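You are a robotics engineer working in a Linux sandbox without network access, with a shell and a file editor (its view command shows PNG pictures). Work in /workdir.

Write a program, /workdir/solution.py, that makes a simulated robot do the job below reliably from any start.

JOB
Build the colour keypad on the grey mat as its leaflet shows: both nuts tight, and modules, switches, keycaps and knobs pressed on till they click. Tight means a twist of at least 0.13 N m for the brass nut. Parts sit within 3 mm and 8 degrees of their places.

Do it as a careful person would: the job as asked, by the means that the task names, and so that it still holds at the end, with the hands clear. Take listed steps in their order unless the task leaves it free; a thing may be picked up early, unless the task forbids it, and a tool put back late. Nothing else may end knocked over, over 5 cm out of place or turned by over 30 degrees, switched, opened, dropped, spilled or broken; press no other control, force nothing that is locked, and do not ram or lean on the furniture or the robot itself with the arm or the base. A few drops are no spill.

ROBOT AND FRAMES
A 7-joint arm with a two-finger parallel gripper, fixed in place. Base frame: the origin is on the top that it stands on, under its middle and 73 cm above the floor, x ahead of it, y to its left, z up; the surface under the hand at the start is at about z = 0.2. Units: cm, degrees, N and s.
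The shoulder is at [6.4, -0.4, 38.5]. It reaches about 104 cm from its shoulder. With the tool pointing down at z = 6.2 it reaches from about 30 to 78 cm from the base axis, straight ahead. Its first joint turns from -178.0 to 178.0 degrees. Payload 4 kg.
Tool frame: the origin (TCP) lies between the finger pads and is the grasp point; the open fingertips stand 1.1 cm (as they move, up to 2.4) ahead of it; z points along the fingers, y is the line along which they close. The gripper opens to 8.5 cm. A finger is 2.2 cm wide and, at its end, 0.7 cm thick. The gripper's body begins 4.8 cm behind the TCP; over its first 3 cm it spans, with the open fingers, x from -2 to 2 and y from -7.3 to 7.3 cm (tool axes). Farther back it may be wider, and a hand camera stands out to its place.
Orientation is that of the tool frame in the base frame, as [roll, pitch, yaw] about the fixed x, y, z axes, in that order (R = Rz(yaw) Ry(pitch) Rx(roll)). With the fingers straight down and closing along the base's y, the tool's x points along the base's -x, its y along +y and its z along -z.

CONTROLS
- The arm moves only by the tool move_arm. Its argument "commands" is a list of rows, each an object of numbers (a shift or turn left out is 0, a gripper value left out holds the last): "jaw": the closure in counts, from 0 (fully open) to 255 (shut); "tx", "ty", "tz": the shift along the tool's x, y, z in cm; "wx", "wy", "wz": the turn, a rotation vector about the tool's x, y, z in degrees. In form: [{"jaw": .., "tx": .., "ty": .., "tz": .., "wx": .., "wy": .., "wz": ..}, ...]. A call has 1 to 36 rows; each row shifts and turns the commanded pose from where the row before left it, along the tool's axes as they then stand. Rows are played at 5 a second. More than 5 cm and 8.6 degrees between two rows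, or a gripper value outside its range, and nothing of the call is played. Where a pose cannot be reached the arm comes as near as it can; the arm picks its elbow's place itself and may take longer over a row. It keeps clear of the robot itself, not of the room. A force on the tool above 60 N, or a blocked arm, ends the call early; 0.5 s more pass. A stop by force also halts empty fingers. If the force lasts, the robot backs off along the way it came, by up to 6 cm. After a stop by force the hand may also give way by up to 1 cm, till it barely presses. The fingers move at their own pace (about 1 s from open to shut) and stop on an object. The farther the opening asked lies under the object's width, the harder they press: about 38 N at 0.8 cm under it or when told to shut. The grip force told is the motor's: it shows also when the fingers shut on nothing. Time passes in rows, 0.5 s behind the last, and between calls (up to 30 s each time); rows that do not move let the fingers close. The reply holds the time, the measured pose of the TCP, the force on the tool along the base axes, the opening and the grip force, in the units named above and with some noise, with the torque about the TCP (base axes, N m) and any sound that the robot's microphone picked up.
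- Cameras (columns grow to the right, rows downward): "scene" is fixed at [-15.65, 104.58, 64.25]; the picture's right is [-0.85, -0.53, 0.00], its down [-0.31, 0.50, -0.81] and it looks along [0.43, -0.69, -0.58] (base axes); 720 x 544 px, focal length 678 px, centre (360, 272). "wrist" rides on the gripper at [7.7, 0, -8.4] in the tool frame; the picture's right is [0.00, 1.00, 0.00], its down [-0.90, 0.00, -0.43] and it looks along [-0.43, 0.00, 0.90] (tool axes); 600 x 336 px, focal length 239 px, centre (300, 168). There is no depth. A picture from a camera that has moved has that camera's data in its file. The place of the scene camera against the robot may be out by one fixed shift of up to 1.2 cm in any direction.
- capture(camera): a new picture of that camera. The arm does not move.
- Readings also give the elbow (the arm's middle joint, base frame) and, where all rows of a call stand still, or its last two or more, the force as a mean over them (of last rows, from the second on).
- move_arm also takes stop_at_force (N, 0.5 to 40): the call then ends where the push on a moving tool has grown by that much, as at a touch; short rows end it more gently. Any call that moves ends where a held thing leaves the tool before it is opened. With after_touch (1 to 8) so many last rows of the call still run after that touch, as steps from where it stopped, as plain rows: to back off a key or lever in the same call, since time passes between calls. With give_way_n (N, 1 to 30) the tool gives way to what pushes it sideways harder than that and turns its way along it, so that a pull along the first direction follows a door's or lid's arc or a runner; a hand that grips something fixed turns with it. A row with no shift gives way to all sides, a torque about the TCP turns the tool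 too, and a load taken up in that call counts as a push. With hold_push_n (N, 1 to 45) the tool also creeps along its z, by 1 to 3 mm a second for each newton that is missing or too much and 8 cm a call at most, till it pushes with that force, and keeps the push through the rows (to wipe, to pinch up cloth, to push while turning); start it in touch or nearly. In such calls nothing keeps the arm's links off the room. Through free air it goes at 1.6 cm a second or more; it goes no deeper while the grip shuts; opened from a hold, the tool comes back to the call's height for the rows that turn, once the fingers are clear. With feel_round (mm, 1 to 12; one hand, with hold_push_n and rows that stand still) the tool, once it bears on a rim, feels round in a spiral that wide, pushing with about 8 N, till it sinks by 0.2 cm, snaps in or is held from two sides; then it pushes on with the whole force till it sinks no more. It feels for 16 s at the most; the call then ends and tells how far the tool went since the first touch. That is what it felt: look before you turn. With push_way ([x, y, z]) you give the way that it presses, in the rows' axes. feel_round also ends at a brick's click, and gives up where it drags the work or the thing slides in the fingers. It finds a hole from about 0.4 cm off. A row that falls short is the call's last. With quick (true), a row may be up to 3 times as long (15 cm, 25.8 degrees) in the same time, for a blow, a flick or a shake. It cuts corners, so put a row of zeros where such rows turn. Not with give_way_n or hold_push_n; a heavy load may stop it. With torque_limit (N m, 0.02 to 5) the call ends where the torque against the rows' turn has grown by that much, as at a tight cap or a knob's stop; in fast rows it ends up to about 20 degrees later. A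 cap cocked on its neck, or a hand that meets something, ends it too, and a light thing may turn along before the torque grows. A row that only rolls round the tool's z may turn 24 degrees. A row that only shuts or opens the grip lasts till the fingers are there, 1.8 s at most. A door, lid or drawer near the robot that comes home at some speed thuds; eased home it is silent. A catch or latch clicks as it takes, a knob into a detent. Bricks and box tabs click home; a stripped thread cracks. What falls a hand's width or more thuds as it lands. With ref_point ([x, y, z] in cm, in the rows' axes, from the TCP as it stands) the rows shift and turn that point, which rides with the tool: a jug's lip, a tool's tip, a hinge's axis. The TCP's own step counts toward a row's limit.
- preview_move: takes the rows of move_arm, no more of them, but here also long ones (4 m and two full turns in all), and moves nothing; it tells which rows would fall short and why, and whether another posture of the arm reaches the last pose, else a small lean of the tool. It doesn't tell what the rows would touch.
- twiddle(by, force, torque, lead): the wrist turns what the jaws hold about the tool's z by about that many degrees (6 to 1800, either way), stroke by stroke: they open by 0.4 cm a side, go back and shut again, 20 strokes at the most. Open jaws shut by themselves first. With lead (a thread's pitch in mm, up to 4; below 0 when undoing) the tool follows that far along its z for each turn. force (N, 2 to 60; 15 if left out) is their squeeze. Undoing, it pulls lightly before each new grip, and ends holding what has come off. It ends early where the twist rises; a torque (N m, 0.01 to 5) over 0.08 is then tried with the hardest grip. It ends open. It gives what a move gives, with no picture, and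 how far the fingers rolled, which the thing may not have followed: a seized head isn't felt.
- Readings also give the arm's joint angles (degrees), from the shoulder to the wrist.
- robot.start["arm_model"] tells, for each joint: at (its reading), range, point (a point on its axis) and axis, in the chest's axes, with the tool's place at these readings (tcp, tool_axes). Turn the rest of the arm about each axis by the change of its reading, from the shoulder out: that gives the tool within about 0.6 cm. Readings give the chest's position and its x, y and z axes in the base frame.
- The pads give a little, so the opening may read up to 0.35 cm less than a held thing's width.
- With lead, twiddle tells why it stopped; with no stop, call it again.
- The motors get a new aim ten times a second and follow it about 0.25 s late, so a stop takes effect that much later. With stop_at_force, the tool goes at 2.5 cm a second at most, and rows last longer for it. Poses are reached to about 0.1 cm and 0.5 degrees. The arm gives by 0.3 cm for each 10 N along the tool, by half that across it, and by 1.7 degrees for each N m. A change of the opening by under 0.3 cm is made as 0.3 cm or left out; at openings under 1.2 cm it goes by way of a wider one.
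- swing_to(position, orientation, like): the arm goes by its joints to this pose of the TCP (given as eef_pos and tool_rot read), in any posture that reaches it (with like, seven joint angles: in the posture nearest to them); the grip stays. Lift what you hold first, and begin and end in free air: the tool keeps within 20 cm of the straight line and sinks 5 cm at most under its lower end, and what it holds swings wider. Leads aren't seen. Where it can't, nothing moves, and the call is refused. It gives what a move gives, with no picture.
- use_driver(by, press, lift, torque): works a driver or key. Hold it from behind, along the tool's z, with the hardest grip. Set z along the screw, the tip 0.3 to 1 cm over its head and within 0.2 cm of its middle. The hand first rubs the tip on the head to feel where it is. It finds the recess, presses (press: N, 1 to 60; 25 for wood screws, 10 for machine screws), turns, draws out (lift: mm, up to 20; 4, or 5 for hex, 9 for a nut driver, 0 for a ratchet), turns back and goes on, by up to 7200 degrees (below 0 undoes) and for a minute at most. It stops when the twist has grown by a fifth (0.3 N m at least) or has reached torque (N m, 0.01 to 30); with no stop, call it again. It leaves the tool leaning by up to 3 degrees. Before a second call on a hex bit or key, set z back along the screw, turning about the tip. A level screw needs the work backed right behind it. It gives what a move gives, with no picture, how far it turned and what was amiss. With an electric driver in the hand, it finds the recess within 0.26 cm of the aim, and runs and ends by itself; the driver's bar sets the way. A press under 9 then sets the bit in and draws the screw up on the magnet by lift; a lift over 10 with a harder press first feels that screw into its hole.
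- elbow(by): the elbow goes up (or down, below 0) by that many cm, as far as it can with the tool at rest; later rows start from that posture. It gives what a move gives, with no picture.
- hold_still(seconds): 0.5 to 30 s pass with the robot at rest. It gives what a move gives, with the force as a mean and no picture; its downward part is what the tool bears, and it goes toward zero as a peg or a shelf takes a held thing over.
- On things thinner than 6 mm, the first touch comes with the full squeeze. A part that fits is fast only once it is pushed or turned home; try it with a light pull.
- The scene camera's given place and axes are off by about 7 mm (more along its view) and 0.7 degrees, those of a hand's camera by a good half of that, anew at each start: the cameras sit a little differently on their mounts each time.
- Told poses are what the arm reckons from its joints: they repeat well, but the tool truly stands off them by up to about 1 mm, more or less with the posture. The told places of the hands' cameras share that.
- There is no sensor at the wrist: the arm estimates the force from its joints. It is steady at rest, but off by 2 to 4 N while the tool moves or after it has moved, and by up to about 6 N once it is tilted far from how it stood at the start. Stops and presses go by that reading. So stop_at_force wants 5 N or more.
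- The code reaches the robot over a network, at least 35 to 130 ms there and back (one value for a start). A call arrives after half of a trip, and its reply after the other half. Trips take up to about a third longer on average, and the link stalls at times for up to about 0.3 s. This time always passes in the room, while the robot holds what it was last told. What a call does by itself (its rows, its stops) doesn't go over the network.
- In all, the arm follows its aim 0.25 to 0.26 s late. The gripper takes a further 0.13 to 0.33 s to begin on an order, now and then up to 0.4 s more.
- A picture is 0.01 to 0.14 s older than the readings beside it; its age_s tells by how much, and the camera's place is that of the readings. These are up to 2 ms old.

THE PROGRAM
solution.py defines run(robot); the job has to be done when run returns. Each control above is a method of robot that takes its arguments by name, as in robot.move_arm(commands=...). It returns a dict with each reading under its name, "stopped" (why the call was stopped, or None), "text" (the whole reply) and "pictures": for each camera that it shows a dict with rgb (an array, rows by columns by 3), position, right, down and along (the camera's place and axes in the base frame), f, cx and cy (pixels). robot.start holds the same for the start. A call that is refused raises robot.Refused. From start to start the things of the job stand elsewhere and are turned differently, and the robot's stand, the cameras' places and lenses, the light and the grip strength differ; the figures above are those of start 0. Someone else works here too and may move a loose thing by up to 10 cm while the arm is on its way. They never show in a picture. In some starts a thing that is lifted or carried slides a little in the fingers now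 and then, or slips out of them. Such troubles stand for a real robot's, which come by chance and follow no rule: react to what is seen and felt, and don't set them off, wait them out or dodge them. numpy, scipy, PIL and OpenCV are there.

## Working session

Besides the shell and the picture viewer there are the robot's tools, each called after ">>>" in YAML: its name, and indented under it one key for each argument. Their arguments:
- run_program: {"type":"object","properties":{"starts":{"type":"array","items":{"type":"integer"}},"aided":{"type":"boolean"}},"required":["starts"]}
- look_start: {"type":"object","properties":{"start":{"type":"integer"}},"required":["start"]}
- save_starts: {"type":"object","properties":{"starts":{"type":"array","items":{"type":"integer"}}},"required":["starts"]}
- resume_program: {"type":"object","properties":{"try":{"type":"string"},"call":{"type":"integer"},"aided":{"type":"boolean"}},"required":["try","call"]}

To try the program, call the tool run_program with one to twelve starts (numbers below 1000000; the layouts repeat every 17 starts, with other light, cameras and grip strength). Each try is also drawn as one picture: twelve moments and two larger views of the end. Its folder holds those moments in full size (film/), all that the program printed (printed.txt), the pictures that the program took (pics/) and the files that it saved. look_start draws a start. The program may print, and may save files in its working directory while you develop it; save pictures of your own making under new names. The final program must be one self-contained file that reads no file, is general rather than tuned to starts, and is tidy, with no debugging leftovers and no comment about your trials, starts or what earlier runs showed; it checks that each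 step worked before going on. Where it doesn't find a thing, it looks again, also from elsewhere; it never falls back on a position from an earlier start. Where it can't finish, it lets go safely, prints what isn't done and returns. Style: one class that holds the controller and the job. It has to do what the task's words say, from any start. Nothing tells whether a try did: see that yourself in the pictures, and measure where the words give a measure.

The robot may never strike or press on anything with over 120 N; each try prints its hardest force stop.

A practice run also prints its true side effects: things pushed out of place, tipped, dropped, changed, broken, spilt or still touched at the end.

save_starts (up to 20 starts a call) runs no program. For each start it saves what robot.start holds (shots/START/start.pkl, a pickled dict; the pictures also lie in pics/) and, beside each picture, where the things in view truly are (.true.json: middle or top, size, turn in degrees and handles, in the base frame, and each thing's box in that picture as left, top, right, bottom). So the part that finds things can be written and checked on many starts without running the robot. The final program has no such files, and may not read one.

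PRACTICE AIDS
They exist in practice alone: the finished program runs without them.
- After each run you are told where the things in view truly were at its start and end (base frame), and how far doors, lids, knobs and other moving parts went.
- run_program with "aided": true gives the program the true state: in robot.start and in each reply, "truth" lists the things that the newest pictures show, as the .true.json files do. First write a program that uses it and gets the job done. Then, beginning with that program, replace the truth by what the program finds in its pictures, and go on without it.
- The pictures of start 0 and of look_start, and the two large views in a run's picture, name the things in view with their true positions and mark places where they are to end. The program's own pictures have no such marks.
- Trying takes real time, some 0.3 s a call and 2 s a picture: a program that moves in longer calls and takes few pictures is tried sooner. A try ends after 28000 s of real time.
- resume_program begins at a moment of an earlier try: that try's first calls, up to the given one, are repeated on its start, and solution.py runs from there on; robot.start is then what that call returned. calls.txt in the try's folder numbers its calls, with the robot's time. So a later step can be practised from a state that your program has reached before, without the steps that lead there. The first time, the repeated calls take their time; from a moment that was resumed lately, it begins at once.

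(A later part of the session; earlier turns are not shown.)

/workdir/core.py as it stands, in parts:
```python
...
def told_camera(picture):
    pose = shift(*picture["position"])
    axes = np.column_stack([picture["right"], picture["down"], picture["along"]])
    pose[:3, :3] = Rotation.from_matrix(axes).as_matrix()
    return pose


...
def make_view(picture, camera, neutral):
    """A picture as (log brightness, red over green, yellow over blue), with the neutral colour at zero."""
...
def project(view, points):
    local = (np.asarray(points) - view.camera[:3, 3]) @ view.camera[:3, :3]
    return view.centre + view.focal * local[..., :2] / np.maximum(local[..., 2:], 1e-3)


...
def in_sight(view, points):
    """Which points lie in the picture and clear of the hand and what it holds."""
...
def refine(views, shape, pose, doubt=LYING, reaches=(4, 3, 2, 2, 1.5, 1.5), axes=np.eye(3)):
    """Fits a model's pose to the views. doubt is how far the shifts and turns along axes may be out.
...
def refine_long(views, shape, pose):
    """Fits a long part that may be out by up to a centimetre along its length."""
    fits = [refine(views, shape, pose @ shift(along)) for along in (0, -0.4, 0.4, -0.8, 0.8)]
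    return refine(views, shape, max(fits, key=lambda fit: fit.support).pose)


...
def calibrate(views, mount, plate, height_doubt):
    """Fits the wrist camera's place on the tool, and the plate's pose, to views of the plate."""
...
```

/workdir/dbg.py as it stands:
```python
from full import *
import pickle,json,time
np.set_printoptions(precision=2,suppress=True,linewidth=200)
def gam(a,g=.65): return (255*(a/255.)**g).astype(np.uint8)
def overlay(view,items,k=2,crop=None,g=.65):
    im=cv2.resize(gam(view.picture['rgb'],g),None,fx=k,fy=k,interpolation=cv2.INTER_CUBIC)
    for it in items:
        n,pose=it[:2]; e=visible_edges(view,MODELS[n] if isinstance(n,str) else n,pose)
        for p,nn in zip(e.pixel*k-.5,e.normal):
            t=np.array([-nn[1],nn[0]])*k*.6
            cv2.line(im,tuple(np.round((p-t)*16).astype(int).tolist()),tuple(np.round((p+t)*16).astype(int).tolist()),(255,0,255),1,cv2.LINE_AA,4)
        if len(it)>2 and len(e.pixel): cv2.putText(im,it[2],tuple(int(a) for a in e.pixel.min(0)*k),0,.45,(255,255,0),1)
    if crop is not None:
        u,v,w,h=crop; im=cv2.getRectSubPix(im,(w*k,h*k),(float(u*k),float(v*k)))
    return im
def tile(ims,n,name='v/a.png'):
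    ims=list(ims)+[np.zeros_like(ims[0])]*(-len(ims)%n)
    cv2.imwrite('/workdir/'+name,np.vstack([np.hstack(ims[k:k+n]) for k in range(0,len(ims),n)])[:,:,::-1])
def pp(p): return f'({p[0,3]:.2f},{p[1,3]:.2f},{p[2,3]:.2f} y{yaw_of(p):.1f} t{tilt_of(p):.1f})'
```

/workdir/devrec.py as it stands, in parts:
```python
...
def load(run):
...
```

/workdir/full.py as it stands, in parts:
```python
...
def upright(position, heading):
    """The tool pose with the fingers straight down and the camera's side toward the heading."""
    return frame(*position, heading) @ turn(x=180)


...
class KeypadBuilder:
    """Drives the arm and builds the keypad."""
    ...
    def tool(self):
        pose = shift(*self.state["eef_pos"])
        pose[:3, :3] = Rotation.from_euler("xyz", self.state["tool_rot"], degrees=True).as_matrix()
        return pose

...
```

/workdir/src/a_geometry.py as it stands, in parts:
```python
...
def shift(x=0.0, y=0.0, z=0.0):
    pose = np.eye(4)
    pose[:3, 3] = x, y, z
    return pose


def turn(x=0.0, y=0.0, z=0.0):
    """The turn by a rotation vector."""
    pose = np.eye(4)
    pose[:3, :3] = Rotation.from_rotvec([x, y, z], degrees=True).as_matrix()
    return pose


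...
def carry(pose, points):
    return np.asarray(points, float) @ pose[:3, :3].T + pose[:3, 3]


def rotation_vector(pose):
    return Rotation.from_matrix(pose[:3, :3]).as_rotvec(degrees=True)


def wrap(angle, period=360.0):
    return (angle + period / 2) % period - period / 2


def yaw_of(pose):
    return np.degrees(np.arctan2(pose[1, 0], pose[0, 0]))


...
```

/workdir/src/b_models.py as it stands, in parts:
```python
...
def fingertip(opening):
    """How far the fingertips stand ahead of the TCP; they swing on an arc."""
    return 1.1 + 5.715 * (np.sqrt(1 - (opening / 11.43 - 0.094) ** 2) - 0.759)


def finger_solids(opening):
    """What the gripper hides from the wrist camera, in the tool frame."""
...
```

>>> run_program:
  starts: [7,3]
  aided: true

```text
start 7: the program ran to its end; ended at 99 s after 46 calls; force stops 0; side effects: kp board is still touched; picture: runs/018_start7/film.png
truly, at the start (base frame, cm): keypad base middle [20.7, 42.2, 1.9], turned -91.0 degrees; keypad board middle [32.8, 38.7, 2.4], turned -90.0 degrees; switch plate middle [41.4, 43.0, 1.4], turned -90.0 degrees; brass nut middle [24.8, 61.4, 0.9], turned 119.0 degrees; brass nut middle [40.6, 59.9, 0.9], turned 165.0 degrees; radio module middle [20.2, 70.9, 0.8], turned 116.0 degrees; screen module middle [15.6, 62.5, 0.9], turned -32.0 degrees; key switch middle [30.8, 57.3, 1.1], turned -173.0 degrees; key switch middle [36.0, 66.0, 1.1], turned -170.0 degrees; key switch middle [35.2, 70.4, 1.1], turned 147.0 degrees; key switch middle [27.1, 56.2, 1.1], turned 95.0 degrees; key switch middle [34.1, 62.1, 1.1], turned -8.0 degrees; key switch middle [29.4, 63.0, 1.1], turned -171.0 degrees; red keycap middle [39.0, 25.7, 0.8], turned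 -33.0 degrees; green keycap middle [39.3, 21.2, 0.8], turned -109.0 degrees; blue keycap middle [21.4, 25.8, 0.8], turned 179.0 degrees
truly, at the end (base frame, cm): keypad base middle [20.7, 42.2, 1.9], turned -91.0 degrees; keypad board middle [20.5, 42.1, 13.8], turned -91.0 degrees; switch plate middle [41.4, 43.0, 1.4], turned -90.0 degrees; brass nut middle [24.8, 61.4, 0.9], turned 119.0 degrees; brass nut middle [40.6, 59.9, 0.9], turned 165.0 degrees; radio module middle [20.2, 70.9, 0.8], turned 116.0 degrees; screen module middle [15.6, 62.5, 0.9], turned -32.0 degrees; key switch middle [30.8, 57.3, 1.1], turned -173.0 degrees; key switch middle [36.0, 66.0, 1.1], turned -170.0 degrees; key switch middle [35.2, 70.4, 1.1], turned 147.0 degrees; key switch middle [27.1, 56.2, 1.1], turned 95.0 degrees; key switch middle [34.1, 62.1, 1.1], turned -8.0 degrees; key switch middle [29.4, 63.0, 1.1], turned -171.0 degrees; red keycap middle [39.0, 25.7, 0.8], turned -33.0 degrees; green keycap middle [39.3, 21.2, 0.8], turned -109.0 degrees; blue keycap middle [21.4, 25.8, 0.8], turned 179.0 degrees
Stopped: the board did not go over the studs. Not done: board, plate, nut, nut, radio, screen, switch, switch, switch, switch, switch, switch, red, green, blue, yellow, white, purple, knob, knob.
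done 1 slips []

start 3: the program ran to its end; ended at 1307 s after 487 calls; force stops 0; side effects: none; picture: runs/018_start3/film.png
truly, at the start (base frame, cm): keypad base middle [10.0, 44.3, 1.8], turned 24.0 degrees; keypad board middle [27.1, 43.0, 2.4], turned -90.0 degrees; switch plate middle [35.4, 42.3, 1.4], turned -91.0 degrees; brass nut middle [27.4, 59.6, 0.9], turned 82.0 degrees; brass nut middle [34.1, 68.6, 0.9], turned 135.0 degrees; radio module middle [21.7, 61.4, 0.9], turned -2.0 degrees; screen module middle [19.1, 68.2, 0.9], turned -40.0 degrees; key switch middle [12.5, 66.7, 1.1], turned 66.0 degrees; key switch middle [21.7, 55.4, 1.1], turned -173.0 degrees; key switch middle [40.2, 63.9, 1.1], turned 165.0 degrees; key switch middle [9.7, 70.8, 1.0], turned 61.0 degrees; key switch middle [12.2, 57.8, 1.1], turned 139.0 degrees; key switch middle [17.8, 61.3, 1.1], turned 104.0 degrees; red keycap middle [40.7, 15.4, 0.8], turned 150.0 degrees; green keycap middle [14.6, 32.5, 0.8], turned -26.0 degrees; blue keycap middle [21.7, 20.9, 0.8], turned -118.0 degrees
truly, at the end (base frame, cm): keypad base middle [14.6, 42.5, 1.9], turned 90.0 degrees; keypad board middle [14.6, 42.5, 2.9], turned -90.0 degrees; switch plate middle [14.6, 42.5, 2.5], turned -90.0 degrees; brass nut middle [14.6, 53.3, 3.4], turned -35.0 degrees; brass nut middle [14.6, 31.7, 3.4], turned 101.0 degrees; radio module middle [14.6, 50.0, 3.0], turned -90.0 degrees; screen module middle [14.6, 46.6, 2.9], turned -90.0 degrees; key switch middle [16.2, 43.3, 3.1], turned 90.0 degrees; key switch middle [16.2, 37.7, 3.1], turned -179.0 degrees; key switch middle [13.1, 43.3, 3.1], turned -180.0 degrees; key switch middle [9.5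, 70.9, 0.9], turned 56.0 degrees; key switch middle [16.2, 40.5, 3.1], turned -180.0 degrees; key switch middle [13.1, 40.5, 3.1], turned 90.0 degrees; red keycap middle [40.7, 15.4, 0.8], turned 150.0 degrees; green keycap middle [29.1, 26.4, 0.8], turned -60.0 degrees; blue keycap middle [21.7, 20.9, 0.8], turned -118.0 degrees
Stopped: the switch was not found. Not done: switch, red, green, blue, yellow, white, purple, knob, knob.
done 12 slips []
```

```bash
cd /workdir && cut -c1-200 runs/018_start7/log.txt | sed -e 's/ j \[.*\] t/ t/' | tail -32
```

```text
#24 capture 
#25 move7  [40.49, 37.58, 11.78] [-179.8, 11.9, 50.3] F [-0.2, 1.9, 0.0] Tz 0.12 w 8.51 0.0   t40.0 r30
#26 capture 
#27 move21  [44.98, 37.14, 11.16] [179.8, 0.0, 150.5] F [-0.1, 1.5, -0.2] Tz -0.05 w 8.51 0.1   t44.9 r34
#28 capture 
===== 0 base call 28
nut:3,5 radio:4 screen:12 switch:9,11,10,7,3,0,5 knob:10,7 red:4 green:4 blue:5 yellow:10 white:6 purple:5
#29 move21  [16.78, 37.15, 9.86] [180.0, -0.1, -1.3] F [-0.9, 0.3, -0.3] Tz -0.02 w 8.51 0.0   t75.7 r71
#30 capture 
#31 move5  [17.03, 47.12, 9.86] [179.9, -0.1, -1.3] F [-1.5, -1.3, 0.4] Tz -0.01 w 8.51 0.0   t77.4 r72
#32 capture 
> keypad 0.51 (-0.02,0.11,0.00 y0.8 t0.0)
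===== 1 board call 32
#33 move14  [32.86, 38.63, 7.93] [180.0, -0.1, 90.4] F [-1.0, 2.8, 0.7] Tz -0.07 w 7.26 0.2   t81.1 r74
#34 capture 
> check board 0.50 (0.07,0.07,-0.00 y0.4 t0.0)
> grasp board (32.89,38.66,1.20 y-89.2 t0.0) 0.00 1.00 0 0.00 0.81
#35 move1  [32.88, 38.65, 5.42] [180.0, 0.0, 90.9] F [-0.8, 1.6, 0.0] Tz 0.21 w 7.26 0.1   t82.5 r76
#36 move6 {'stop_at_force': 9.0} [32.9, 38.61, 3.23] [180.0, 0.0, 90.8] F [-1.0, 2.3, -0.3] Tz 0.25 w 7.26 0.0   t84.3 r77
#37 move1  [32.91, 38.6, 3.26] [180.0, 0.0, 90.8] F [-0.2, 1.1, 0.4] Tz 0.21 w 5.81 25.2   t85.7 r77
#38 move4  [32.9, 38.63, 7.96] [180.0, 0.0, 90.8] F [-0.6, 1.9, 0.1] Tz -0.19 w 5.81 24.5   t87.1 r78
#39 move6  [28.74, 41.91, 7.89] [-179.9, 0.0, 89.5] F [-1.8, 1.2, -0.3] Tz 0.16 w 5.81 24.8   t88.9 r80
#40 capture 
> in hand board 0.73 [-0.02  0.11  0.05] [ 0.16  0.36 -0.4 ]
> keypad 0.41 (0.09,0.11,0.00 y0.2 t0.0)
#41 move5  [20.53, 42.07, 6.96] [179.9, 0.4, 88.9] F [-1.4, 1.5, 0.8] Tz 0.18 w 5.81 24.8   t90.7 r82
#42 move3 {'stop_at_force': 6.0} [20.54, 42.05, 5.9] [179.9, 0.4, 88.9] F [-1.0, 1.1, -0.5] Tz 0.14 w 5.81 25.1   t91.9 r82
#43 swin0  [20.55, 42.07, 5.94] [179.9, 0.4, 88.9] F [-1.0, 1.1, -0.4] Tz 0.14 w 5.81 25.1   t92.8 r83
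#44 move14 {'stop_at_force': 6.0} [20.57, 42.17, 5.54] [179.9, 0.2, 88.9] F [0.5, 1.2, 1.9] Tz 0.14 w 5.81 25.0 stopped in row 5: TOUCH  t94.4 r85
#45 move5 {'hold_push_n': 8, 'feel_round': 2} [20.57, 42.0, 4.69] [179.4, -1.5, 89.0] F [-1.4, 1.4, 2.6] Tz 0.1 w 5.81 24.5 stopped in row 5: it sank and bears again, or is held from two sides; the co
> TROUBLE the board did not go over the studs
#46 move3  [20.55, 41.99, 14.72] [179.4, -1.5, 88.9] F [-1.2, 1.9, 0.2] Tz 0.01 w 5.81 25.2   t98.9 r89
```

```bash
cd /workdir && grep -vE "^#" runs/018_start3/log.txt | cut -c1-170; grep twid runs/018_start3/log.txt | sed -e 's/\[[^]]*\]//g' | cut -c1-250
```

```text
===== 0 base call 28
nut:11,3 radio:3 screen:1,2 switch:11,10,4,4,0,7 knob:10 red:1 green:9 blue:7 yellow:13 white:1 purple:4
> spot (0.00,-11.50,0.00 y-0.0 t0.0) ['green']
> grasp green (14.63,32.55,0.20 y63.5 t0.0) 0.77 1.26 0 0 2.77
> set down green (29.13,26.45,0.20 y30.0 t0.0)
> spot (0.00,-11.50,0.00 y-0.0 t0.0) []
> check base 0.72 (-0.03,-0.01,-0.00 y0.2 t0.0)
> grasp base (9.99,44.28,0.20 y23.6 t0.0) 0.00 1.00 0 0.00 8.70
> set down base (14.62,42.44,0.20 y90.0 t0.0)
> keypad 0.40 (0.07,0.02,0.00 y0.2 t0.0)
> keypad 0.42 (-0.01,-0.01,0.00 y0.0 t0.0)
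===== 1 board call 56
> check board 0.56 (-0.01,0.03,-0.00 y-0.0 t0.0)
> grasp board (27.14,42.99,1.20 y-90.0 t0.0) 0.00 1.00 0 0.00 0.83
> in hand board 0.78 [-0.05  0.01  0.07] [-0.04  0.53 -0.06]
> keypad 0.52 (0.06,0.02,0.00 y0.2 t0.0)
> laid 0.64 (-0.01,0.04,-0.10 y0.2 t0.5)
> keypad 0.54 (-0.02,0.04,-0.00 y0.3 t0.0)
===== 2 plate call 73
> check plate 0.90 (0.05,0.01,0.00 y-0.0 t0.0)
> grasp plate (35.39,42.29,1.20 y-90.7 t0.0) 0.00 1.00 0 -8.00 0.49
> in hand plate 0.82 [ 0.01 -0.05  0.02] [-0.1   0.04 -0.33]
> keypad 0.61 (-0.03,-0.02,-0.00 y0.2 t0.0)
> laid 0.88 (-0.03,-0.01,0.05 y-0.1 t0.3)
> keypad 0.89 (-0.02,-0.01,0.00 y-0.1 t0.0)
===== 3 nut call 90
> grasp nut (27.39,59.58,0.20 y-3.9 t0.0) 0.76 1.39 0 0 1.98
> in hand nut 0.45 [0.1  0.   0.04] [ 0.04  1.57 -0.  ]
> keypad 0.74 (-0.07,0.11,0.00 y0.2 t0.0)
> touch 0.80
> started 0.78
> felt 0.38
> turned 2175.00 -0.09
===== 4 nut call 108
> grasp nut (34.05,68.57,0.20 y-0.8 t0.0) 0.75 0.57 6 0 3.16
> set down nut (31.12,60.45,0.20 y60.0 t0.0)
> grasp nut (31.14,60.52,0.20 y60.0 t0.0) 0.76 1.31 0 0 5.26
> in hand nut 0.65 [-0.15 -0.    0.02] [-0.   -4.66  0.  ]
> keypad 0.82 (0.13,-0.11,0.00 y-0.3 t0.0)
> touch 0.45
> started 0.43
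> turned 2086.00 -0.07
> ladder 0.17 [([14.6, 53.3, 3.4], -35.0, 0, [2.7, 4.1]), ([14.6, 31.7, 3.4], 109.0, 0, [2.7, 4.1])]
> ladder 0.20 [([14.6, 53.3, 3.4], -35.0, 0, [2.7, 4.1]), ([14.6, 31.7, 3.4], 109.0, 0, [2.7, 4.1])]
> ladder 0.24 [([14.6, 53.3, 3.4], -35.0, 0, [2.7, 4.1]), ([14.6, 31.7, 3.4], 107.0, 0, [2.7, 4.1])]
> ladder 0.30 [([14.6, 53.3, 3.4], -35.0, 0, [2.7, 4.1]), ([14.6, 31.7, 3.4], 102.0, 0, [2.7, 4.1])]
> ladder 0.40 [([14.6, 53.3, 3.4], -35.0, 0, [2.7, 4.1]), ([14.6, 31.7, 3.4], 101.0, 0, [2.7, 4.1])]
===== 5 radio call 146
> grasp radio (21.74,61.43,0.20 y-0.8 t0.0) 0.63 0.99 0 0 1.71
> in hand radio 0.50 [-0.06  0.02 -0.06] [ 0.12 -2.75  0.08]
> keypad 0.82 (-0.03,0.00,0.00 y-0.1 t0.0)
> touch 0.61
> pressed False 0.49
> pressed False 0.43
> pressed True 0.05
===== 6 screen call 165
> grasp screen (19.15,68.19,0.20 y140.3 t0.0) 0.68 0.64 0 0 1.32
> in hand screen 0.74 [-0.2  -0.    0.15] [-0.06 -3.9   0.  ]
> keypad 0.82 (-0.00,-0.01,0.00 y0.0 t0.0)
> touch 0.62
> pressed False 0.49
> pressed False 0.48
> pressed True -0.01
===== 7 switch call 182
> grasp switch (12.57,66.66,0.20 y65.5 t0.0) 0.72 1.63 0 0 1.43
> in hand switch 0.57 [-0.09  0.   -0.01] [ 0.01 -2.36 -0.01]
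> keypad 0.80 (-0.00,0.02,0.00 y0.1 t0.0)
> touch 0.11
> pressed True -0.02
===== 8 switch call 198
> missed switch (17.77,61.29,0.20 y14.8 t0.0) 0.00
> grasp switch (12.22,57.85,0.20 y49.0 t0.0) 0.64 1.95 0 0 0.56
> in hand switch 0.47 [-0.1   0.   -0.01] [-0.02 -3.18  0.03]
> keypad 0.86 (0.00,-0.01,0.00 y0.0 t0.0)
> touch 0.11
> pressed True -0.02
===== 9 switch call 220
> missed switch (17.76,61.28,0.20 y13.7 t0.0) 0.00
> grasp switch (21.72,55.44,0.20 y97.4 t0.0) 0.61 1.56 0 0 1.40
> in hand switch 0.58 [-0.08 -0.01  0.02] [-0.19 -2.19  0.01]
> keypad 0.85 (0.04,0.00,0.00 y-0.0 t0.0)
> touch 0.12
> pressed True -0.04
===== 10 switch call 242
> missed switch (17.76,61.27,0.20 y12.9 t0.0) 0.00
> grasp switch (40.24,63.92,0.20 y75.2 t0.0) 0.54 1.06 6 0 1.07
> set down switch (39.12,56.45,0.20 y60.0 t0.0)
> grasp switch (39.28,56.38,0.20 y59.2 t0.0) 0.71 1.33 0 0 1.96
> in hand switch 0.53 [-0.03 -0.   -0.03] [-0.02 -1.16 -0.  ]
> keypad 0.82 (-0.03,0.01,0.00 y-0.1 t0.0)
> touch 0.10
> pressed True -0.03
===== 11 switch call 274
> grasp switch (17.78,61.41,0.20 y17.7 t0.0) 0.44 0.80 0 0 4.60
> in hand switch 0.33 [-0.26  0.   -0.01] [ 0.01 -2.47 -0.01]
> keypad 0.80 (0.00,0.01,0.00 y-0.0 t0.0)
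> touch 0.51
> pressed False 0.41
> pressed False -0.12
> pressed False -0.08
> TROUBLE the switch did not click home
> set down switch (23.12,40.45,0.20 y90.0 t0.0)
> grasp switch (23.07,39.98,0.20 y89.9 t0.0) 0.72 1.34 0 0 2.37
> in hand switch 0.37 [-0.09  0.01 -0.01] [ 0.06 -2.35  0.02]
> keypad 0.87 (0.02,0.00,0.00 y-0.0 t0.0)
> touch 0.13
> pressed True 0.01
===== 12 switch call 311
> grasp switch (9.77,70.82,0.20 y56.4 t0.0) 0.50 0.30 0 0 0.47
> missed switch (9.77,70.82,0.20 y56.4 t0.0) 0.50
> search switch
> missed switch (9.59,70.85,0.20 y59.9 t0.0) 0.48
> search switch
> missed switch (9.55,70.89,-0.00 y54.8 t0.0) 0.52
> search switch
> search switch
> search switch
> TROUBLE the switch was not found
#104 twid0 {'by': 1800, 'force': 15, 'torque': 0.17, 'lead': 0.7}   F  Tz -0.01 w 3.12 0.0  {'fingers rolled': 850.0, 'strokes': 6} j  t253.2 r244
#105 twid0 {'by': 1800, 'force': 15, 'torque': 0.17, 'lead': 0.7}   F  Tz -0.01 w 3.12 0.0  {'fingers rolled': 900.0, 'strokes': 6} j  t325.1 r322
#106 twid0 {'by': 1800, 'force': 15, 'torque': 0.17, 'lead': 0.7}   F  Tz 0.05 w 3.12 0.1 the twist at the wrist rose to the torque asked for {'fingers rolled': 425.0, 'strokes': 5} j  t377.9 r381
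#107 twid0 {'by': 60, 'force': 15, 'torque': 0.17, 'lead': 0.7}   F  Tz 0.05 w 3.12 0.1 the twist at the wrist rose to the torque asked for {'fingers rolled': 23.0, 'strokes': 2} j  t391.6 r398
#132 twid0 {'by': 1800, 'force': 15, 'torque': 0.17, 'lead': 0.7}   F  Tz 0.09 w 3.16 0.1  {'fingers rolled': 890.0, 'strokes': 6} j  t489.5 r491
#133 twid0 {'by': 1800, 'force': 15, 'torque': 0.17, 'lead': 0.7}   F  Tz 0.04 w 3.16 0.0  {'fingers rolled': 720.0, 'strokes': 5} j  t549.4 r546
#134 twid0 {'by': 1800, 'force': 15, 'torque': 0.17, 'lead': 0.7}   F  Tz 0.05 w 3.12 0.1 the twist at the wrist rose to the torque asked for {'fingers rolled': 476.0, 'strokes': 5} j  t603.7 r605
#135 twid0 {'by': 60, 'force': 15, 'torque': 0.17, 'lead': 0.7}   F  Tz -0.15 w 3.12 0.1 the twist at the wrist rose to the torque asked for {'fingers rolled': 1.0, 'strokes': 2} j  t615.7 r618
#136 twid0 {'by': 40, 'force': 15, 'torque': 0.17, 'lead': 0.7}   F  Tz 0.08 w 3.12 0.0 the twist at the wrist rose to the torque asked for {'fingers rolled': 1.0, 'strokes': 2} j  t627.5 r630
#138 twid0 {'by': 40, 'force': 15, 'torque': 0.2, 'lead': 0.7}   F  Tz -0.02 w 3.12 0.0 the twist at the wrist rose to the torque asked for {'fingers rolled': 1.0, 'strokes': 2} j  t639.3 r643
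#140 twid0 {'by': 40, 'force': 15, 'torque': 0.24, 'lead': 0.7}   F  Tz 0.04 w 3.12 0.1 the twist at the wrist rose to the torque asked for {'fingers rolled': 2.0, 'strokes': 2} j  t651.1 r656
#142 twid0 {'by': 40, 'force': 15, 'torque': 0.3, 'lead': 0.7}   F  Tz -0.01 w 3.16 0.2  {'fingers rolled': 40.0, 'strokes': 1} j  t658.6 r665
#144 twid0 {'by': 40, 'force': 15, 'torque': 0.4, 'lead': 0.7}   F  Tz 0.09 w 3.16 0.1  {'fingers rolled': 40.0, 'strokes': 2} j  t672.9 r678
```

```bash
cd /workdir && cat >> data.py <<'E'
def tool_of(o):
    t=shift(*o['eef_pos']); t[:3,:3]=Rotation.from_euler('xyz',o['tool_rot'],degrees=True).as_matrix(); return t
class Run:
    def __init__(s,run):
        import glob
        s.L=load('runs/'+run); s.run=run
        s.ns=sorted(int(f.split('_')[-1][:-4]) for f in glob.glob(f'runs/{run}/st_*.pkl'))
        s.S=s.state(s.ns[-1])
    def state(s,n): return pickle.load(open(f'runs/{s.run}/st_{max(k for k in s.ns if k<=max(n,s.ns[0]))}.pkl','rb'))
    def view(s,i):
        o=next(s.L[j][2] for j in range(i,-1,-1) if 'eef_pos' in s.L[j][2]); t=tool_of(o)
        v=make_view(s.L[i][2]['pictures']['wrist'],t@s.S['mount'],s.S['neutral']); v.tool=t; v.blockers=[(t,finger_solids(o['grip_width']))]; v.truth=s.L[i][2].get('truth'); v.width=o['grip_width']; return v
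    def builder(s,n):
        b=KeypadBuilder.__new__(KeypadBuilder); vars(b).update(s.state(n)); b.state=next(s.L[j][2] for j in range(n,-1,-1) if 'eef_pos' in s.L[j][2]); return b
E
cat > t1.py <<'E'
from data import *
R=Run('018_start7'); b=R.builder(32)
ims=[]
for i in (30,32):
    v=R.view(i); ims.append(overlay(v,[('base',b.keypad.pose)],k=1 if 0 else 2)[:,:])
t=[t for t in b.things if t.kind=='board'][0]
v=R.view(34); f=refine_long([v],MODELS['board'],t.pose); ims.append(overlay(v,[('board',f.pose)]))
v=R.view(40); ims.append(overlay(v,[('base',b.keypad.pose)]))
tile([cv2.resize(i,None,fx=.8,fy=.8,interpolation=cv2.INTER_AREA) for i in ims],2)
print(pp(b.keypad.pose))
E
python t1.py; grep -h "^#45" runs/018_start7/log.txt | cut -c100-600; grep -m3 "w 5.81" runs/018_start3/log.txt | cut -c1-120
```

```text
(20.68,42.12,0.20 y-90.8 t0.0)
 2.6] Tz 0.1 w 5.81 24.5 stopped in row 5: it sank and bears again, or is held from two sides; the commanded pose is now the measured one {'the tool went since the first touch': [-0.04, -0.13, -0.81]} j [56, 54, -23, 108, 46, 26, -23] t97.7 r88
```

View /workdir/v/a.png

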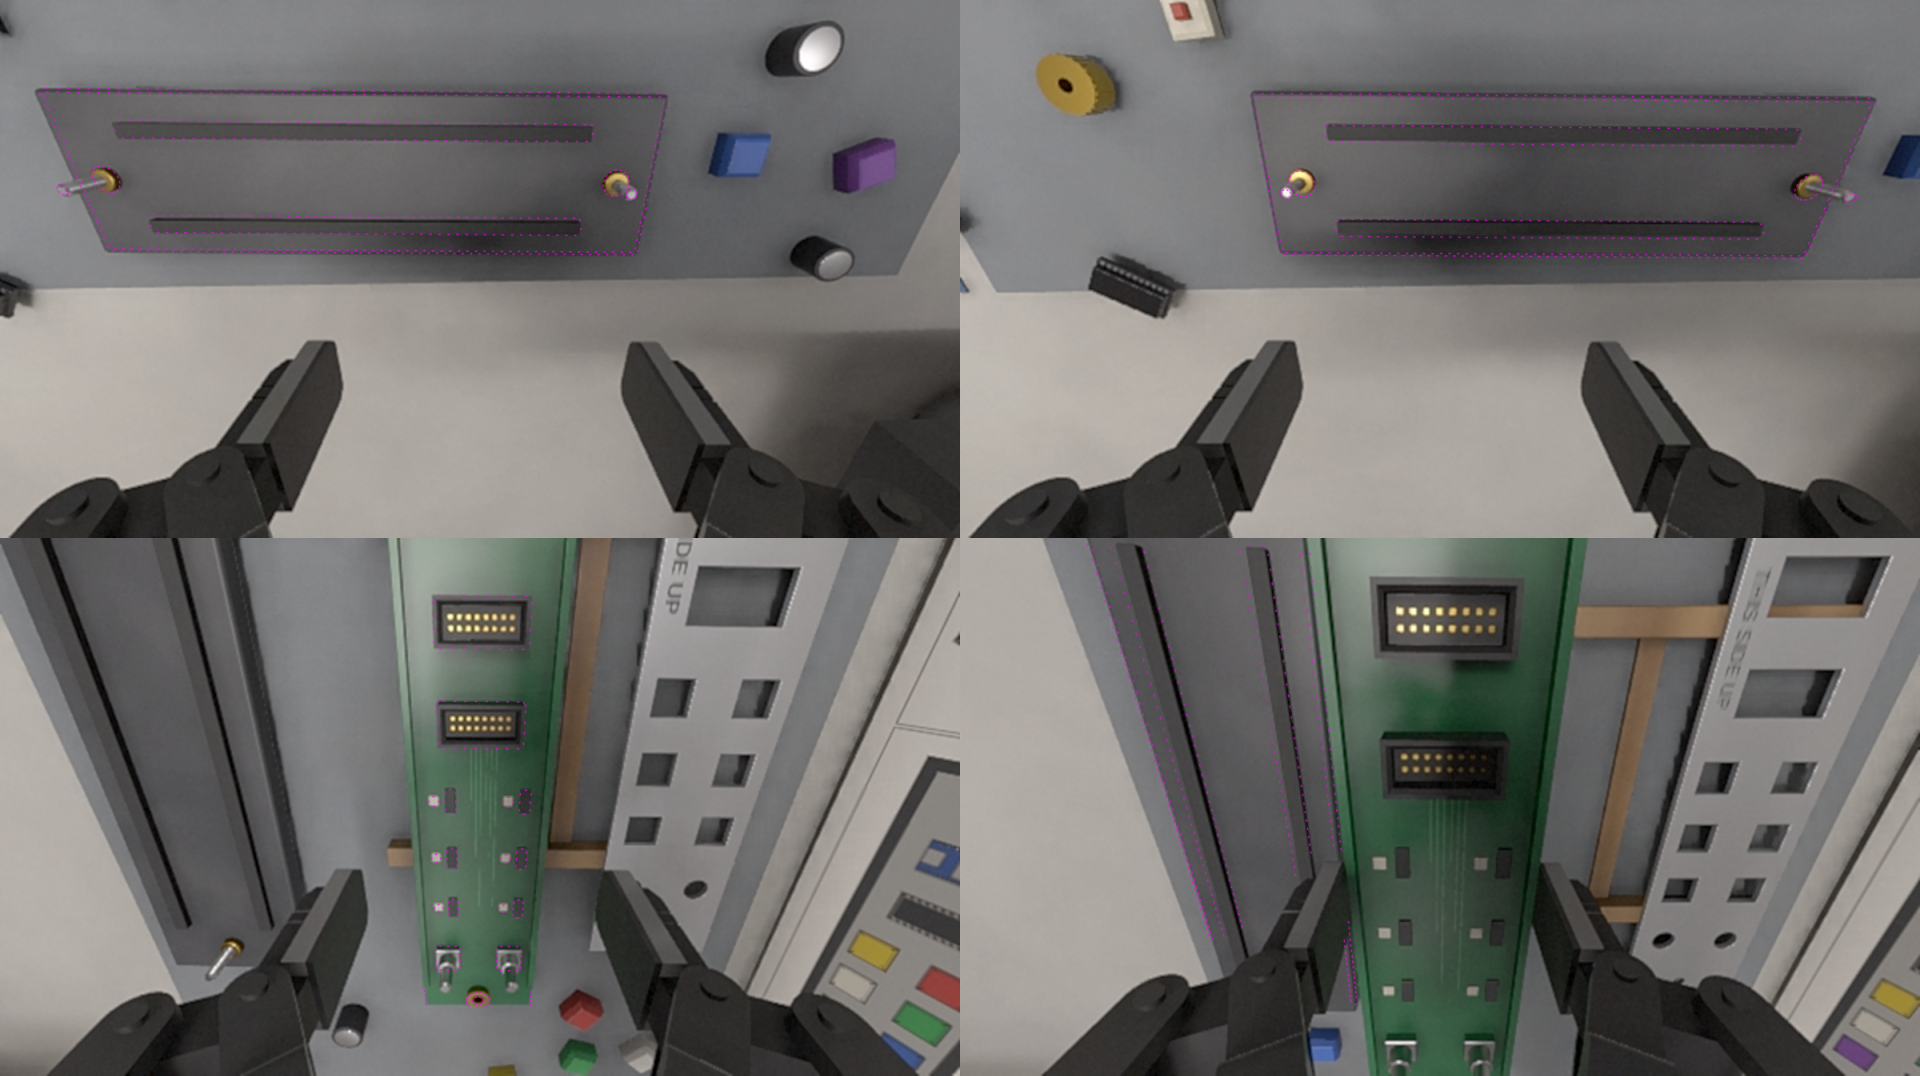

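```bash
cd /workdir && cat > t1.py <<'E'
from data import *
import sys
for run,held in (('018_start7',[(40,'board')]),('018_start3',[(64,'board'),(81,'plate')])):
    R=Run(run); b=R.builder(28); st=R.L[0][2]
    told=inverse(tool_of(st))@told_camera(st['pictures']['wrist'])
    print(run,'mount-told',b.mount[:3,3]-told[:3,3],rotation_vector(b.mount@inverse(told)))
    P=[t for t in b.things if t.kind=='plate'][0].pose; ims=[]
    for i in (22,24,26,28):
        v=R.view(i); f=refine([v],MODELS['plate'],P); g=refine([v],MODELS['plate'],P,FREE)
        print(i,np.round(R.L[i-1][2]['joint angles']),f'{f.support:.2f}',pp(inverse(P)@f.pose),'| free',pp(inverse(P)@g.pose))
        ims.append(overlay(v,[('plate',P)]))
    if run.endswith('7'): tile([cv2.resize(i,None,fx=.8,fy=.8,interpolation=cv2.INTER_AREA) for i in ims],2)
E
python t1.py; sed -n 60,130p runs/018_start3/log.txt | cut -c1-130 | grep -B3 -A1 "in hand"
```

```text
018_start7 mount-told [-0.33 -0.01  0.4 ] [ 0.09  0.22 -0.85]
22 [  55.   57.   -3.   72.    3.   52. -108.] 0.83 (0.01,0.02,0.00 y-0.1 t0.0) | free (0.01,0.01,-0.05 y-0.1 t1.0)
24 [ 53.  46.  -0. 113.  49.   2. -52.] 0.83 (0.02,-0.01,0.00 y-0.0 t0.0) | free (0.02,-0.01,-0.01 y0.0 t0.2)
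26 [ 33.  58. -28.  77.  26.  64. -16.] 0.78 (0.03,-0.00,0.00 y0.1 t0.0) | free (0.04,0.03,0.05 y-0.2 t1.5)
28 [ 18.  62. -49.  86.  52.  57.  69.] 0.87 (-0.03,-0.00,-0.00 y0.0 t0.0) | free (-0.04,0.01,-0.04 y-0.0 t0.6)
018_start3 mount-told [-0.05  0.19 -0.27] [-0.17  0.06 -0.33]
22 [  51.   54.  -18.   81.   20.   48. -120.] 0.85 (-0.02,-0.00,0.00 y-0.0 t0.0) | free (-0.02,0.00,0.02 y0.0 t1.0)
24 [ 76.  46.  24. 121.  72. -16. -81.] 0.88 (-0.01,0.00,0.00 y-0.0 t0.0) | free (-0.00,0.00,0.02 y-0.0 t0.4)
26 [ 37.  54. -27.  88.  26.  58. -18.] 0.83 (0.03,0.01,0.00 y0.1 t0.0) | free (0.02,0.03,0.05 y-0.0 t0.7)
28 [ 20.  58. -48.  95.  53.  52.  65.] 0.90 (0.01,-0.01,-0.00 y-0.0 t0.0) | free (0.01,-0.00,-0.02 y0.0 t0.5)
#62 move4  [27.19, 43.03, 8.14] [-180.0, 0.0, 90.0] F [-0.7, -1.6, -1.2] Tz -0.13 w 5.8 42.4   j [46, 53, -28, 99, 38, 37, -6] t12
#63 move6  [22.63, 42.54, 8.26] [179.9, 0.0, 90.5] F [-0.1, -1.1, -0.3] Tz 0.12 w 5.8 43.2   j [51, 51, -27, 104, 39, 34, -12] t12
#64 capture 
> in hand board 0.78 [-0.05  0.01  0.07] [-0.04  0.53 -0.06]
> keypad 0.52 (0.06,0.02,0.00 y0.2 t0.0)
--
#79 move4  [35.28, 34.23, 7.8] [180.0, 0.0, 89.1] F [0.6, -1.5, 0.4] Tz -0.1 w 5.8 42.3   j [32, 52, -27, 105, 41, 33, 4] t143.9 r
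#80 move8  [22.74, 34.58, 7.72] [-179.9, -0.2, 90.5] F [-1.4, -1.8, -1.1] Tz -0.08 w 5.8 43.2   j [49, 47, -21, 118, 43, 22, -14] 
#81 capture 
> in hand plate 0.82 [ 0.01 -0.05  0.02] [-0.1   0.04 -0.33]
> keypad 0.61 (-0.03,-0.02,-0.00 y0.2 t0.0)
--
#96 move4  [27.34, 59.59, 8.7] [-179.9, 0.1, 71.1] F [0.7, -2.0, -1.4] Tz 0.07 w 2.04 42.9   j [60, 66, -24, 61, 25, 58, -14] t165
#97 move8  [14.53, 53.4, 8.61] [179.9, 0.2, 90.4] F [0.5, -0.2, 0.9] Tz 0.04 w 2.04 42.6   j [66, 57, -27, 85, 32, 45, -15] t167.1
#98 capture 
> in hand nut 0.45 [0.1  0.   0.04] [ 0.04  1.57 -0.  ]
> keypad 0.74 (-0.07,0.11,0.00 y0.2 t0.0)
```

View /workdir/v/a.png

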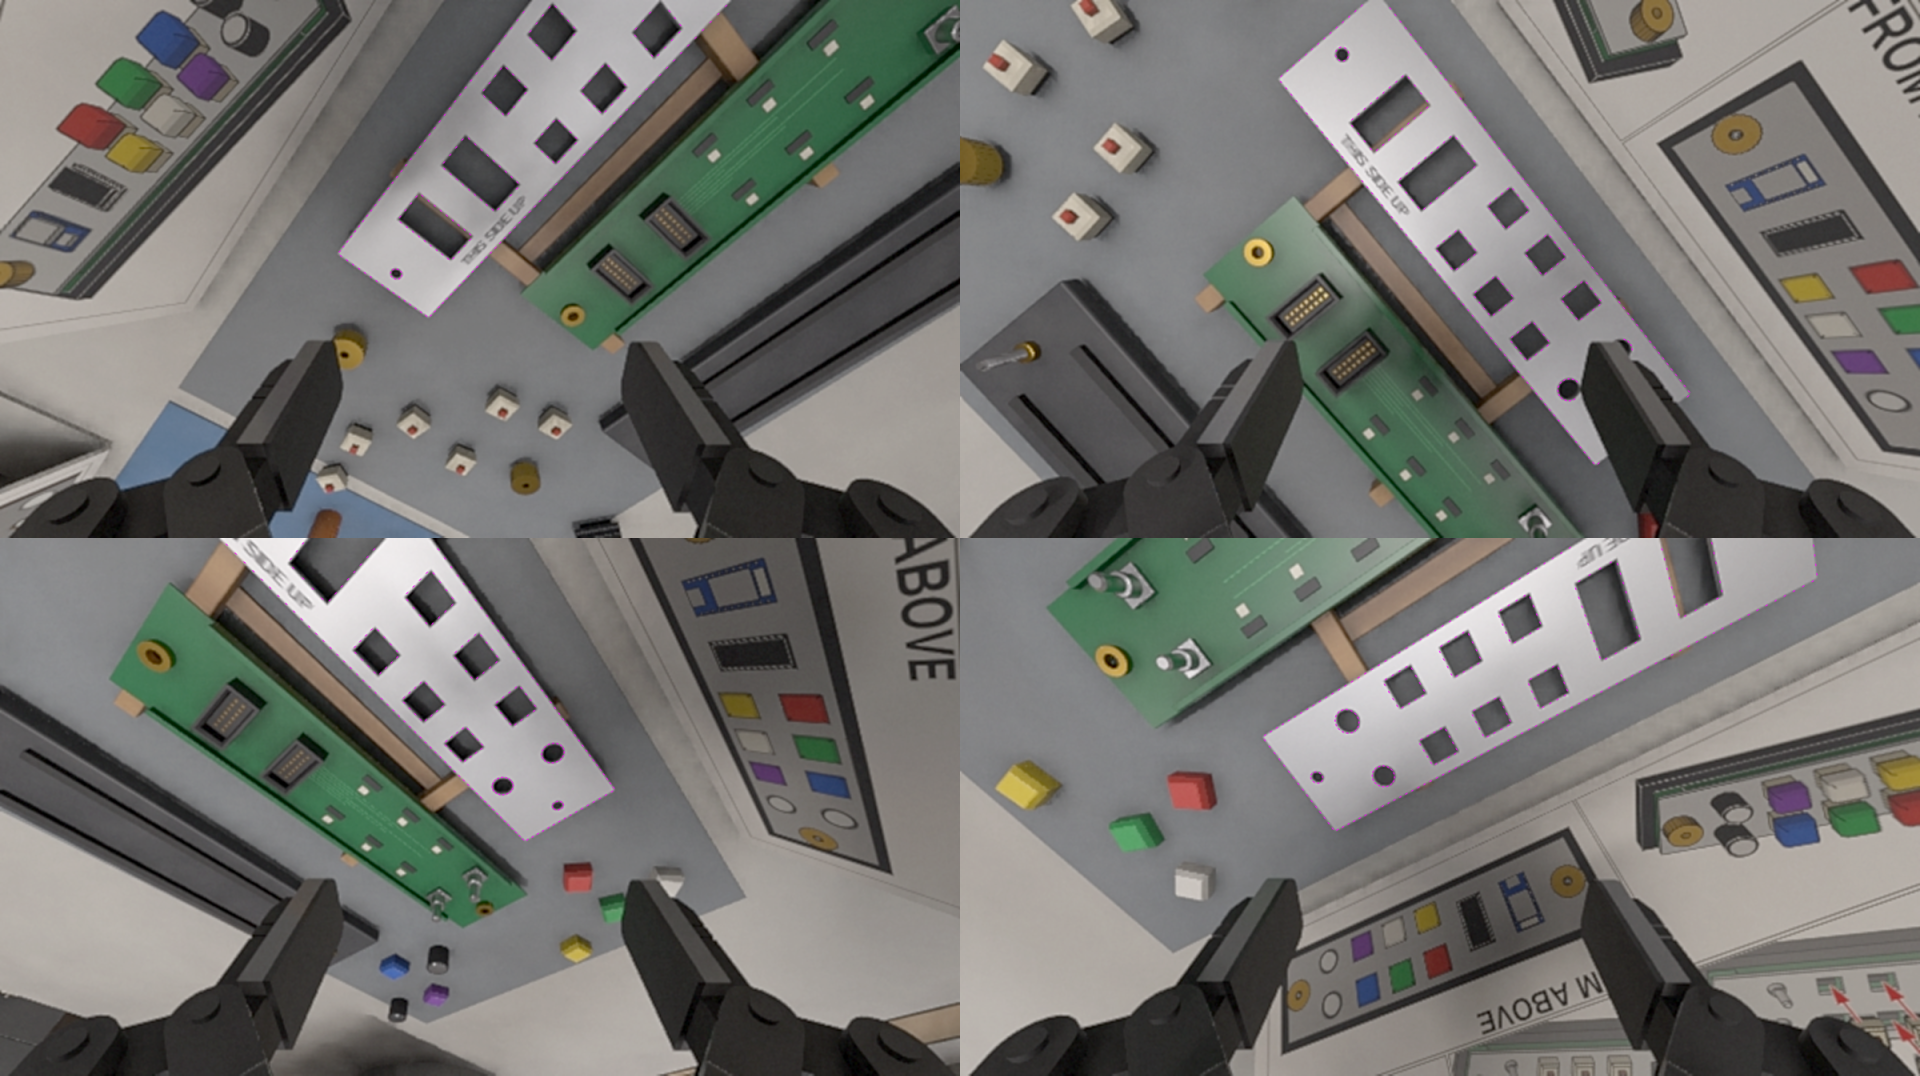

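```bash
cd /workdir && cat > t1.py <<'E'
from data import *
import sys
for run,held in (('018_start7',[(40,'board')]),('018_start3',[(64,'board'),(81,'plate')])):
    R=Run(run); b=R.builder(28); st=R.L[0][2]
    told=inverse(tool_of(st))@told_camera(st['pictures']['wrist'])
    P=[t for t in b.things if t.kind=='plate'][0].pose
    caps=[i for i in range(29) if R.L[i][0]=='capture']
    def report(name,m):
        out=[]
        for i,kind in held:
            v=R.view(i); v.camera=v.tool@m
            K=b.keypad.pose
            g0=upright((0,0,0),0); 
            cands=[shift(x,0,fingertip(5.8)+PARTS[kind].grip)@turn(x=180)@turn(z=s) for s in (0,180) for x in (0,8,-8)]
            f=max((refine([v],MODELS[kind],v.tool@g,(.5,.2,.2,1,3,1),axes=v.tool[:3,:3]) for g in cands),key=lambda f:f.support)
            g=inverse(v.tool)@f.pose; c=carry(g,(carry(inverse(g),(0,0,0))[0],0,0))
            out.append(f'{kind} s{f.support:.2f} y{c[1]:.3f} yaw{wrap(yaw_of(g),180):.2f} z{c[2]:.2f}')
        print(name,m[:3,3]-told[:3,3],rotation_vector(m@inverse(told)),out)
    report('close ',b.mount)
    V=[R.view(i) for i in caps[1:]]
    for v in V[:9]:
        f=refine([v],MODELS['plate'],P,reaches=(6,4,3,2,1.5,1.5)); print('   ',f'{f.support:.2f}',pp(inverse(P)@f.pose),round(in_sight(v,carry(P,MODELS['plate'].point)).mean(),2))
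    W=[v for v in V if in_sight(v,carry(P,MODELS['plate'].point)).mean()>.5]
    c=calibrate(W,b.mount,P,1e-3); report('all   ',c.mount); print(pp(c.plate),c.support)
E
python t1.py
```

```text
close  [-0.33 -0.01  0.4 ] [ 0.09  0.22 -0.85] ['board s0.73 y0.113 yaw-0.40 z2.11']
    0.00 (0.00,-0.00,0.00 y-0.0 t0.0) 0.0
    0.00 (0.00,-0.00,0.00 y-0.0 t0.0) 0.0
    0.00 (0.00,-0.00,0.00 y-0.0 t0.0) 0.0
    0.00 (0.00,-0.00,0.00 y-0.0 t0.0) 0.0
    0.00 (0.00,-0.00,0.00 y-0.0 t0.0) 0.0
    0.00 (0.00,-0.00,0.00 y-0.0 t0.0) 0.0
    0.75 (-0.08,0.20,-0.00 y0.1 t0.0) 0.66
    0.80 (0.02,-0.01,0.00 y-0.0 t0.0) 1.0
    0.65 (0.03,-0.22,0.00 y0.0 t0.0) 0.68
all    [-0.25 -0.08  0.4 ] [-0.17  0.02 -0.37] ['board s0.73 y0.025 yaw0.07 z2.09']
(41.41,42.99,1.20 y-90.0 t0.0) 0.7177630637201187
close  [-0.05  0.19 -0.27] [-0.17  0.06 -0.33] ['board s0.78 y0.014 yaw-0.06 z2.29', 'plate s0.82 y-0.003 yaw-0.33 z1.35']
    0.00 (0.00,-0.00,-0.00 y-0.0 t0.0) 0.0
    0.00 (0.00,-0.00,-0.00 y-0.0 t0.0) 0.0
    0.00 (0.00,-0.00,-0.00 y-0.0 t0.0) 0.0
    0.00 (0.00,-0.00,-0.00 y-0.0 t0.0) 0.0
    0.00 (0.00,-0.00,-0.00 y-0.0 t0.0) 0.0
    0.00 (0.00,-0.00,-0.00 y-0.0 t0.0) 0.0
    0.69 (0.02,0.06,0.00 y0.1 t0.0) 0.72
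    0.83 (0.05,0.01,0.00 y-0.1 t0.0) 1.0
    0.73 (0.10,-0.01,0.00 y0.0 t0.0) 0.74
all    [ 0.01  0.22 -0.26] [-0.07 -0.1  -0.23] ['board s0.78 y0.018 yaw0.04 z2.27', 'plate s0.84 y0.003 yaw-0.23 z1.32']
(35.38,42.33,1.20 y-90.7 t0.0) 0.7524817073954183
```

```bash
cd /workdir && grep -B2 -E "missed|grasp switch \(17|grasp switch \(9" runs/018_start3/log.txt | grep -E "capture|missed|grasp" | cut -c1-80; sed -n '/===== 11/,/===== 12/p' runs/018_start3/log.txt | cut -c1-150 | head -24;  sed -n '/===== 12/,$p' runs/018_start3/log.txt | cut -c1-190 | head -10
cat > t1.py <<'E'
from data import *
import sys
def crop(v,p,s=70,k=5,items=()):
    u=project(v,p); return overlay(v,items,k=k,crop=(u[0],u[1],s,s))
if __name__=='__main__':
    R=Run('018_start3'); ims=[]
    for i,p in ((200,(17.8,61.3,1)),(222,(17.8,61.3,1)),(276,(17.8,61.3,1)),(282,None),(186+4,None),(313,(9.7,70.8,1))):
        v=R.view(i); ims.append(crop(v,carry(v.tool,(0,0,2.2)) if p is None else p))
    tile(ims,3)
E
python t1.py
```

```text
#200 capture 
> missed switch (17.77,61.29,0.20 y14.8 t0.0) 0.00
#222 capture 
> missed switch (17.76,61.28,0.20 y13.7 t0.0) 0.00
#244 capture 
> missed switch (17.76,61.27,0.20 y12.9 t0.0) 0.00
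#276 capture 
> grasp switch (17.78,61.41,0.20 y17.7 t0.0) 0.44 0.80 0 0 4.60
#313 capture 
> grasp switch (9.77,70.82,0.20 y56.4 t0.0) 0.50 0.30 0 0 0.47
> missed switch (9.77,70.82,0.20 y56.4 t0.0) 0.50
#354 capture 
> missed switch (9.59,70.85,0.20 y59.9 t0.0) 0.48
#392 capture 
> missed switch (9.55,70.89,-0.00 y54.8 t0.0) 0.52
===== 11 switch call 274
#275 move7  [17.76, 61.3, 8.68] [-179.9, 0.0, 103.9] F [-0.9, -0.9, 0.0] Tz 0.09 w 2.92 0.1   j [68, 65, -27, 64, 29, 57, 8] t913.1 r906
#276 capture 
> grasp switch (17.78,61.41,0.20 y17.7 t0.0) 0.44 0.80 0 0 4.60
#277 move1  [17.73, 61.46, 5.56] [180.0, 0.0, 108.0] F [-0.6, -2.6, 1.4] Tz 0.01 w 2.96 0.1   j [68, 68, -26, 63, 30, 55, 11] t914.7 r908
#278 move6 {'stop_at_force': 9.0} [17.78, 61.39, 3.31] [180.0, 0.0, 108.0] F [-0.9, -0.3, 0.4] Tz 0.1 w 2.92 0.0   j [68, 70, -26, 63, 31, 53, 11] t91
#279 move1  [17.78, 61.39, 3.33] [180.0, 0.0, 108.0] F [-1.0, -0.1, 1.0] Tz 0.11 w 1.56 43.0   j [68, 70, -26, 63, 31, 53, 11] t917.9 r910
#280 move4  [17.8, 61.44, 8.69] [-179.9, 0.0, 107.9] F [-0.4, -2.0, -1.3] Tz -0.04 w 1.56 42.7   j [67, 66, -27, 63, 29, 58, 12] t919.2 r912
#281 move10  [13.23, 40.49, 8.31] [-179.7, -0.1, 90.4] F [1.0, -1.6, 0.1] Tz -0.07 w 1.56 42.4   j [67, 46, -18, 113, 31, 25, -18] t921.8 r914
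#282 capture 
> in hand switch 0.33 [-0.26  0.   -0.01] [ 0.01 -2.47 -0.01]
> keypad 0.80 (0.00,0.01,0.00 y-0.0 t0.0)
#283 move6 {'stop_at_force': 6.0} [13.09, 40.51, 6.11] [-179.7, -0.1, 90.4] F [1.1, -2.7, 1.8] Tz 0.04 w 1.56 43.1   j [69, 49, -15, 113, 32, 22, -19]
#284 swin0  [13.1, 40.52, 6.13] [-179.7, -0.1, 90.4] F [1.0, -2.7, 1.7] Tz 0.05 w 1.56 42.8   j [69, 49, -16, 113, 32, 22, -19] t924.5 r918
#285 swin0  [13.1, 40.51, 6.12] [-179.7, -0.1, 90.4] F [1.0, -2.7, 1.6] Tz 0.05 w 1.56 43.1   j [69, 49, -16, 113, 32, 22, -19] t925.3 r919
#286 move13 {'stop_at_force': 5.0} [13.13, 40.5, 5.84] [-179.7, -0.1, 90.4] F [-0.2, -1.4, 0.7] Tz 0.02 w 1.56 42.4 stopped in row 10: TOUCH  j [69, 5
> touch 0.51
#287 move6 {'hold_push_n': 22} [13.13, 40.61, 5.74] [-179.8, 0.0, 90.4] F [-1.7, -4.5, 20.5] Tz -0.02 w 1.56 43.0   j [69, 50, -15, 113, 32, 21, -19] 
> pressed False 0.41
#288 move6 {'hold_push_n': 30} [13.12, 40.81, 5.21] [179.9, -0.7, 90.2] F [-0.5, -3.3, 26.1] Tz 0.22 w 1.56 42.6   j [70, 50, -14, 113, 33, 20, -20] t
> pressed False -0.12
#289 move6 {'hold_push_n': 26, 'feel_round': 3} [13.15, 40.81, 5.25] [-179.3, -0.9, 89.7] F [-1.5, -1.2, 1.6] Tz -0.03 w 1.56 42.6 stopped in row 6: i
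> pressed False -0.08
#290 move4 {'hold_push_n': 2} [13.15, 40.81, 5.25] [-179.3, -0.9, 89.7] F [-1.3, -1.4, 2.3] Tz -0.03 w 1.56 42.8   j [69, 50, -14, 114, 32, 19, -19] t
===== 12 switch call 311
#312 move10  [9.96, 70.75, 8.7] [179.9, 0.1, 59.3] F [0.5, -1.8, -0.9] Tz -0.03 w 2.92 0.0   j [84, 77, -13, 31, 13, 74, -32] t976.6 r985
#313 capture 
> grasp switch (9.77,70.82,0.20 y56.4 t0.0) 0.50 0.30 0 0 0.47
#314 move1  [9.84, 70.9, 5.66] [-179.9, -0.2, 56.0] F [1.3, -0.5, 1.8] Tz -0.05 w 2.92 0.0   j [84, 79, -12, 31, 13, 71, -35] t979.3 r989
#315 move6 {'stop_at_force': 9.0} [9.9, 70.7, 3.31] [-180.0, -0.1, 56.1] F [0.2, -1.7, -0.3] Tz -0.03 w 2.92 0.0   j [84, 81, -12, 31, 13, 69, -35] t981.0 r990
#316 move1  [9.72, 71.04, 3.83] [-179.8, -0.4, 56.1] F [-0.3, -0.1, 1.7] Tz -0.11 w 0.48 39.7   j [84, 81, -12, 30, 13, 70, -35] t982.6 r991
#317 move1  [9.72, 71.02, 3.78] [-179.8, -0.3, 56.1] F [0.9, -2.0, -0.8] Tz -0.06 w 2.88 0.1   j [84, 81, -12, 30, 13, 70, -35] t984.2 r992
#318 move2  [9.94, 70.74, 8.71] [-179.9, 0.1, 59.3] F [1.1, -0.6, -0.1] Tz -0.04 w 2.88 0.1   j [84, 76, -13, 31, 13, 74, -31] t985.3 r993
> missed switch (9.77,70.82,0.20 y56.4 t0.0) 0.50
```

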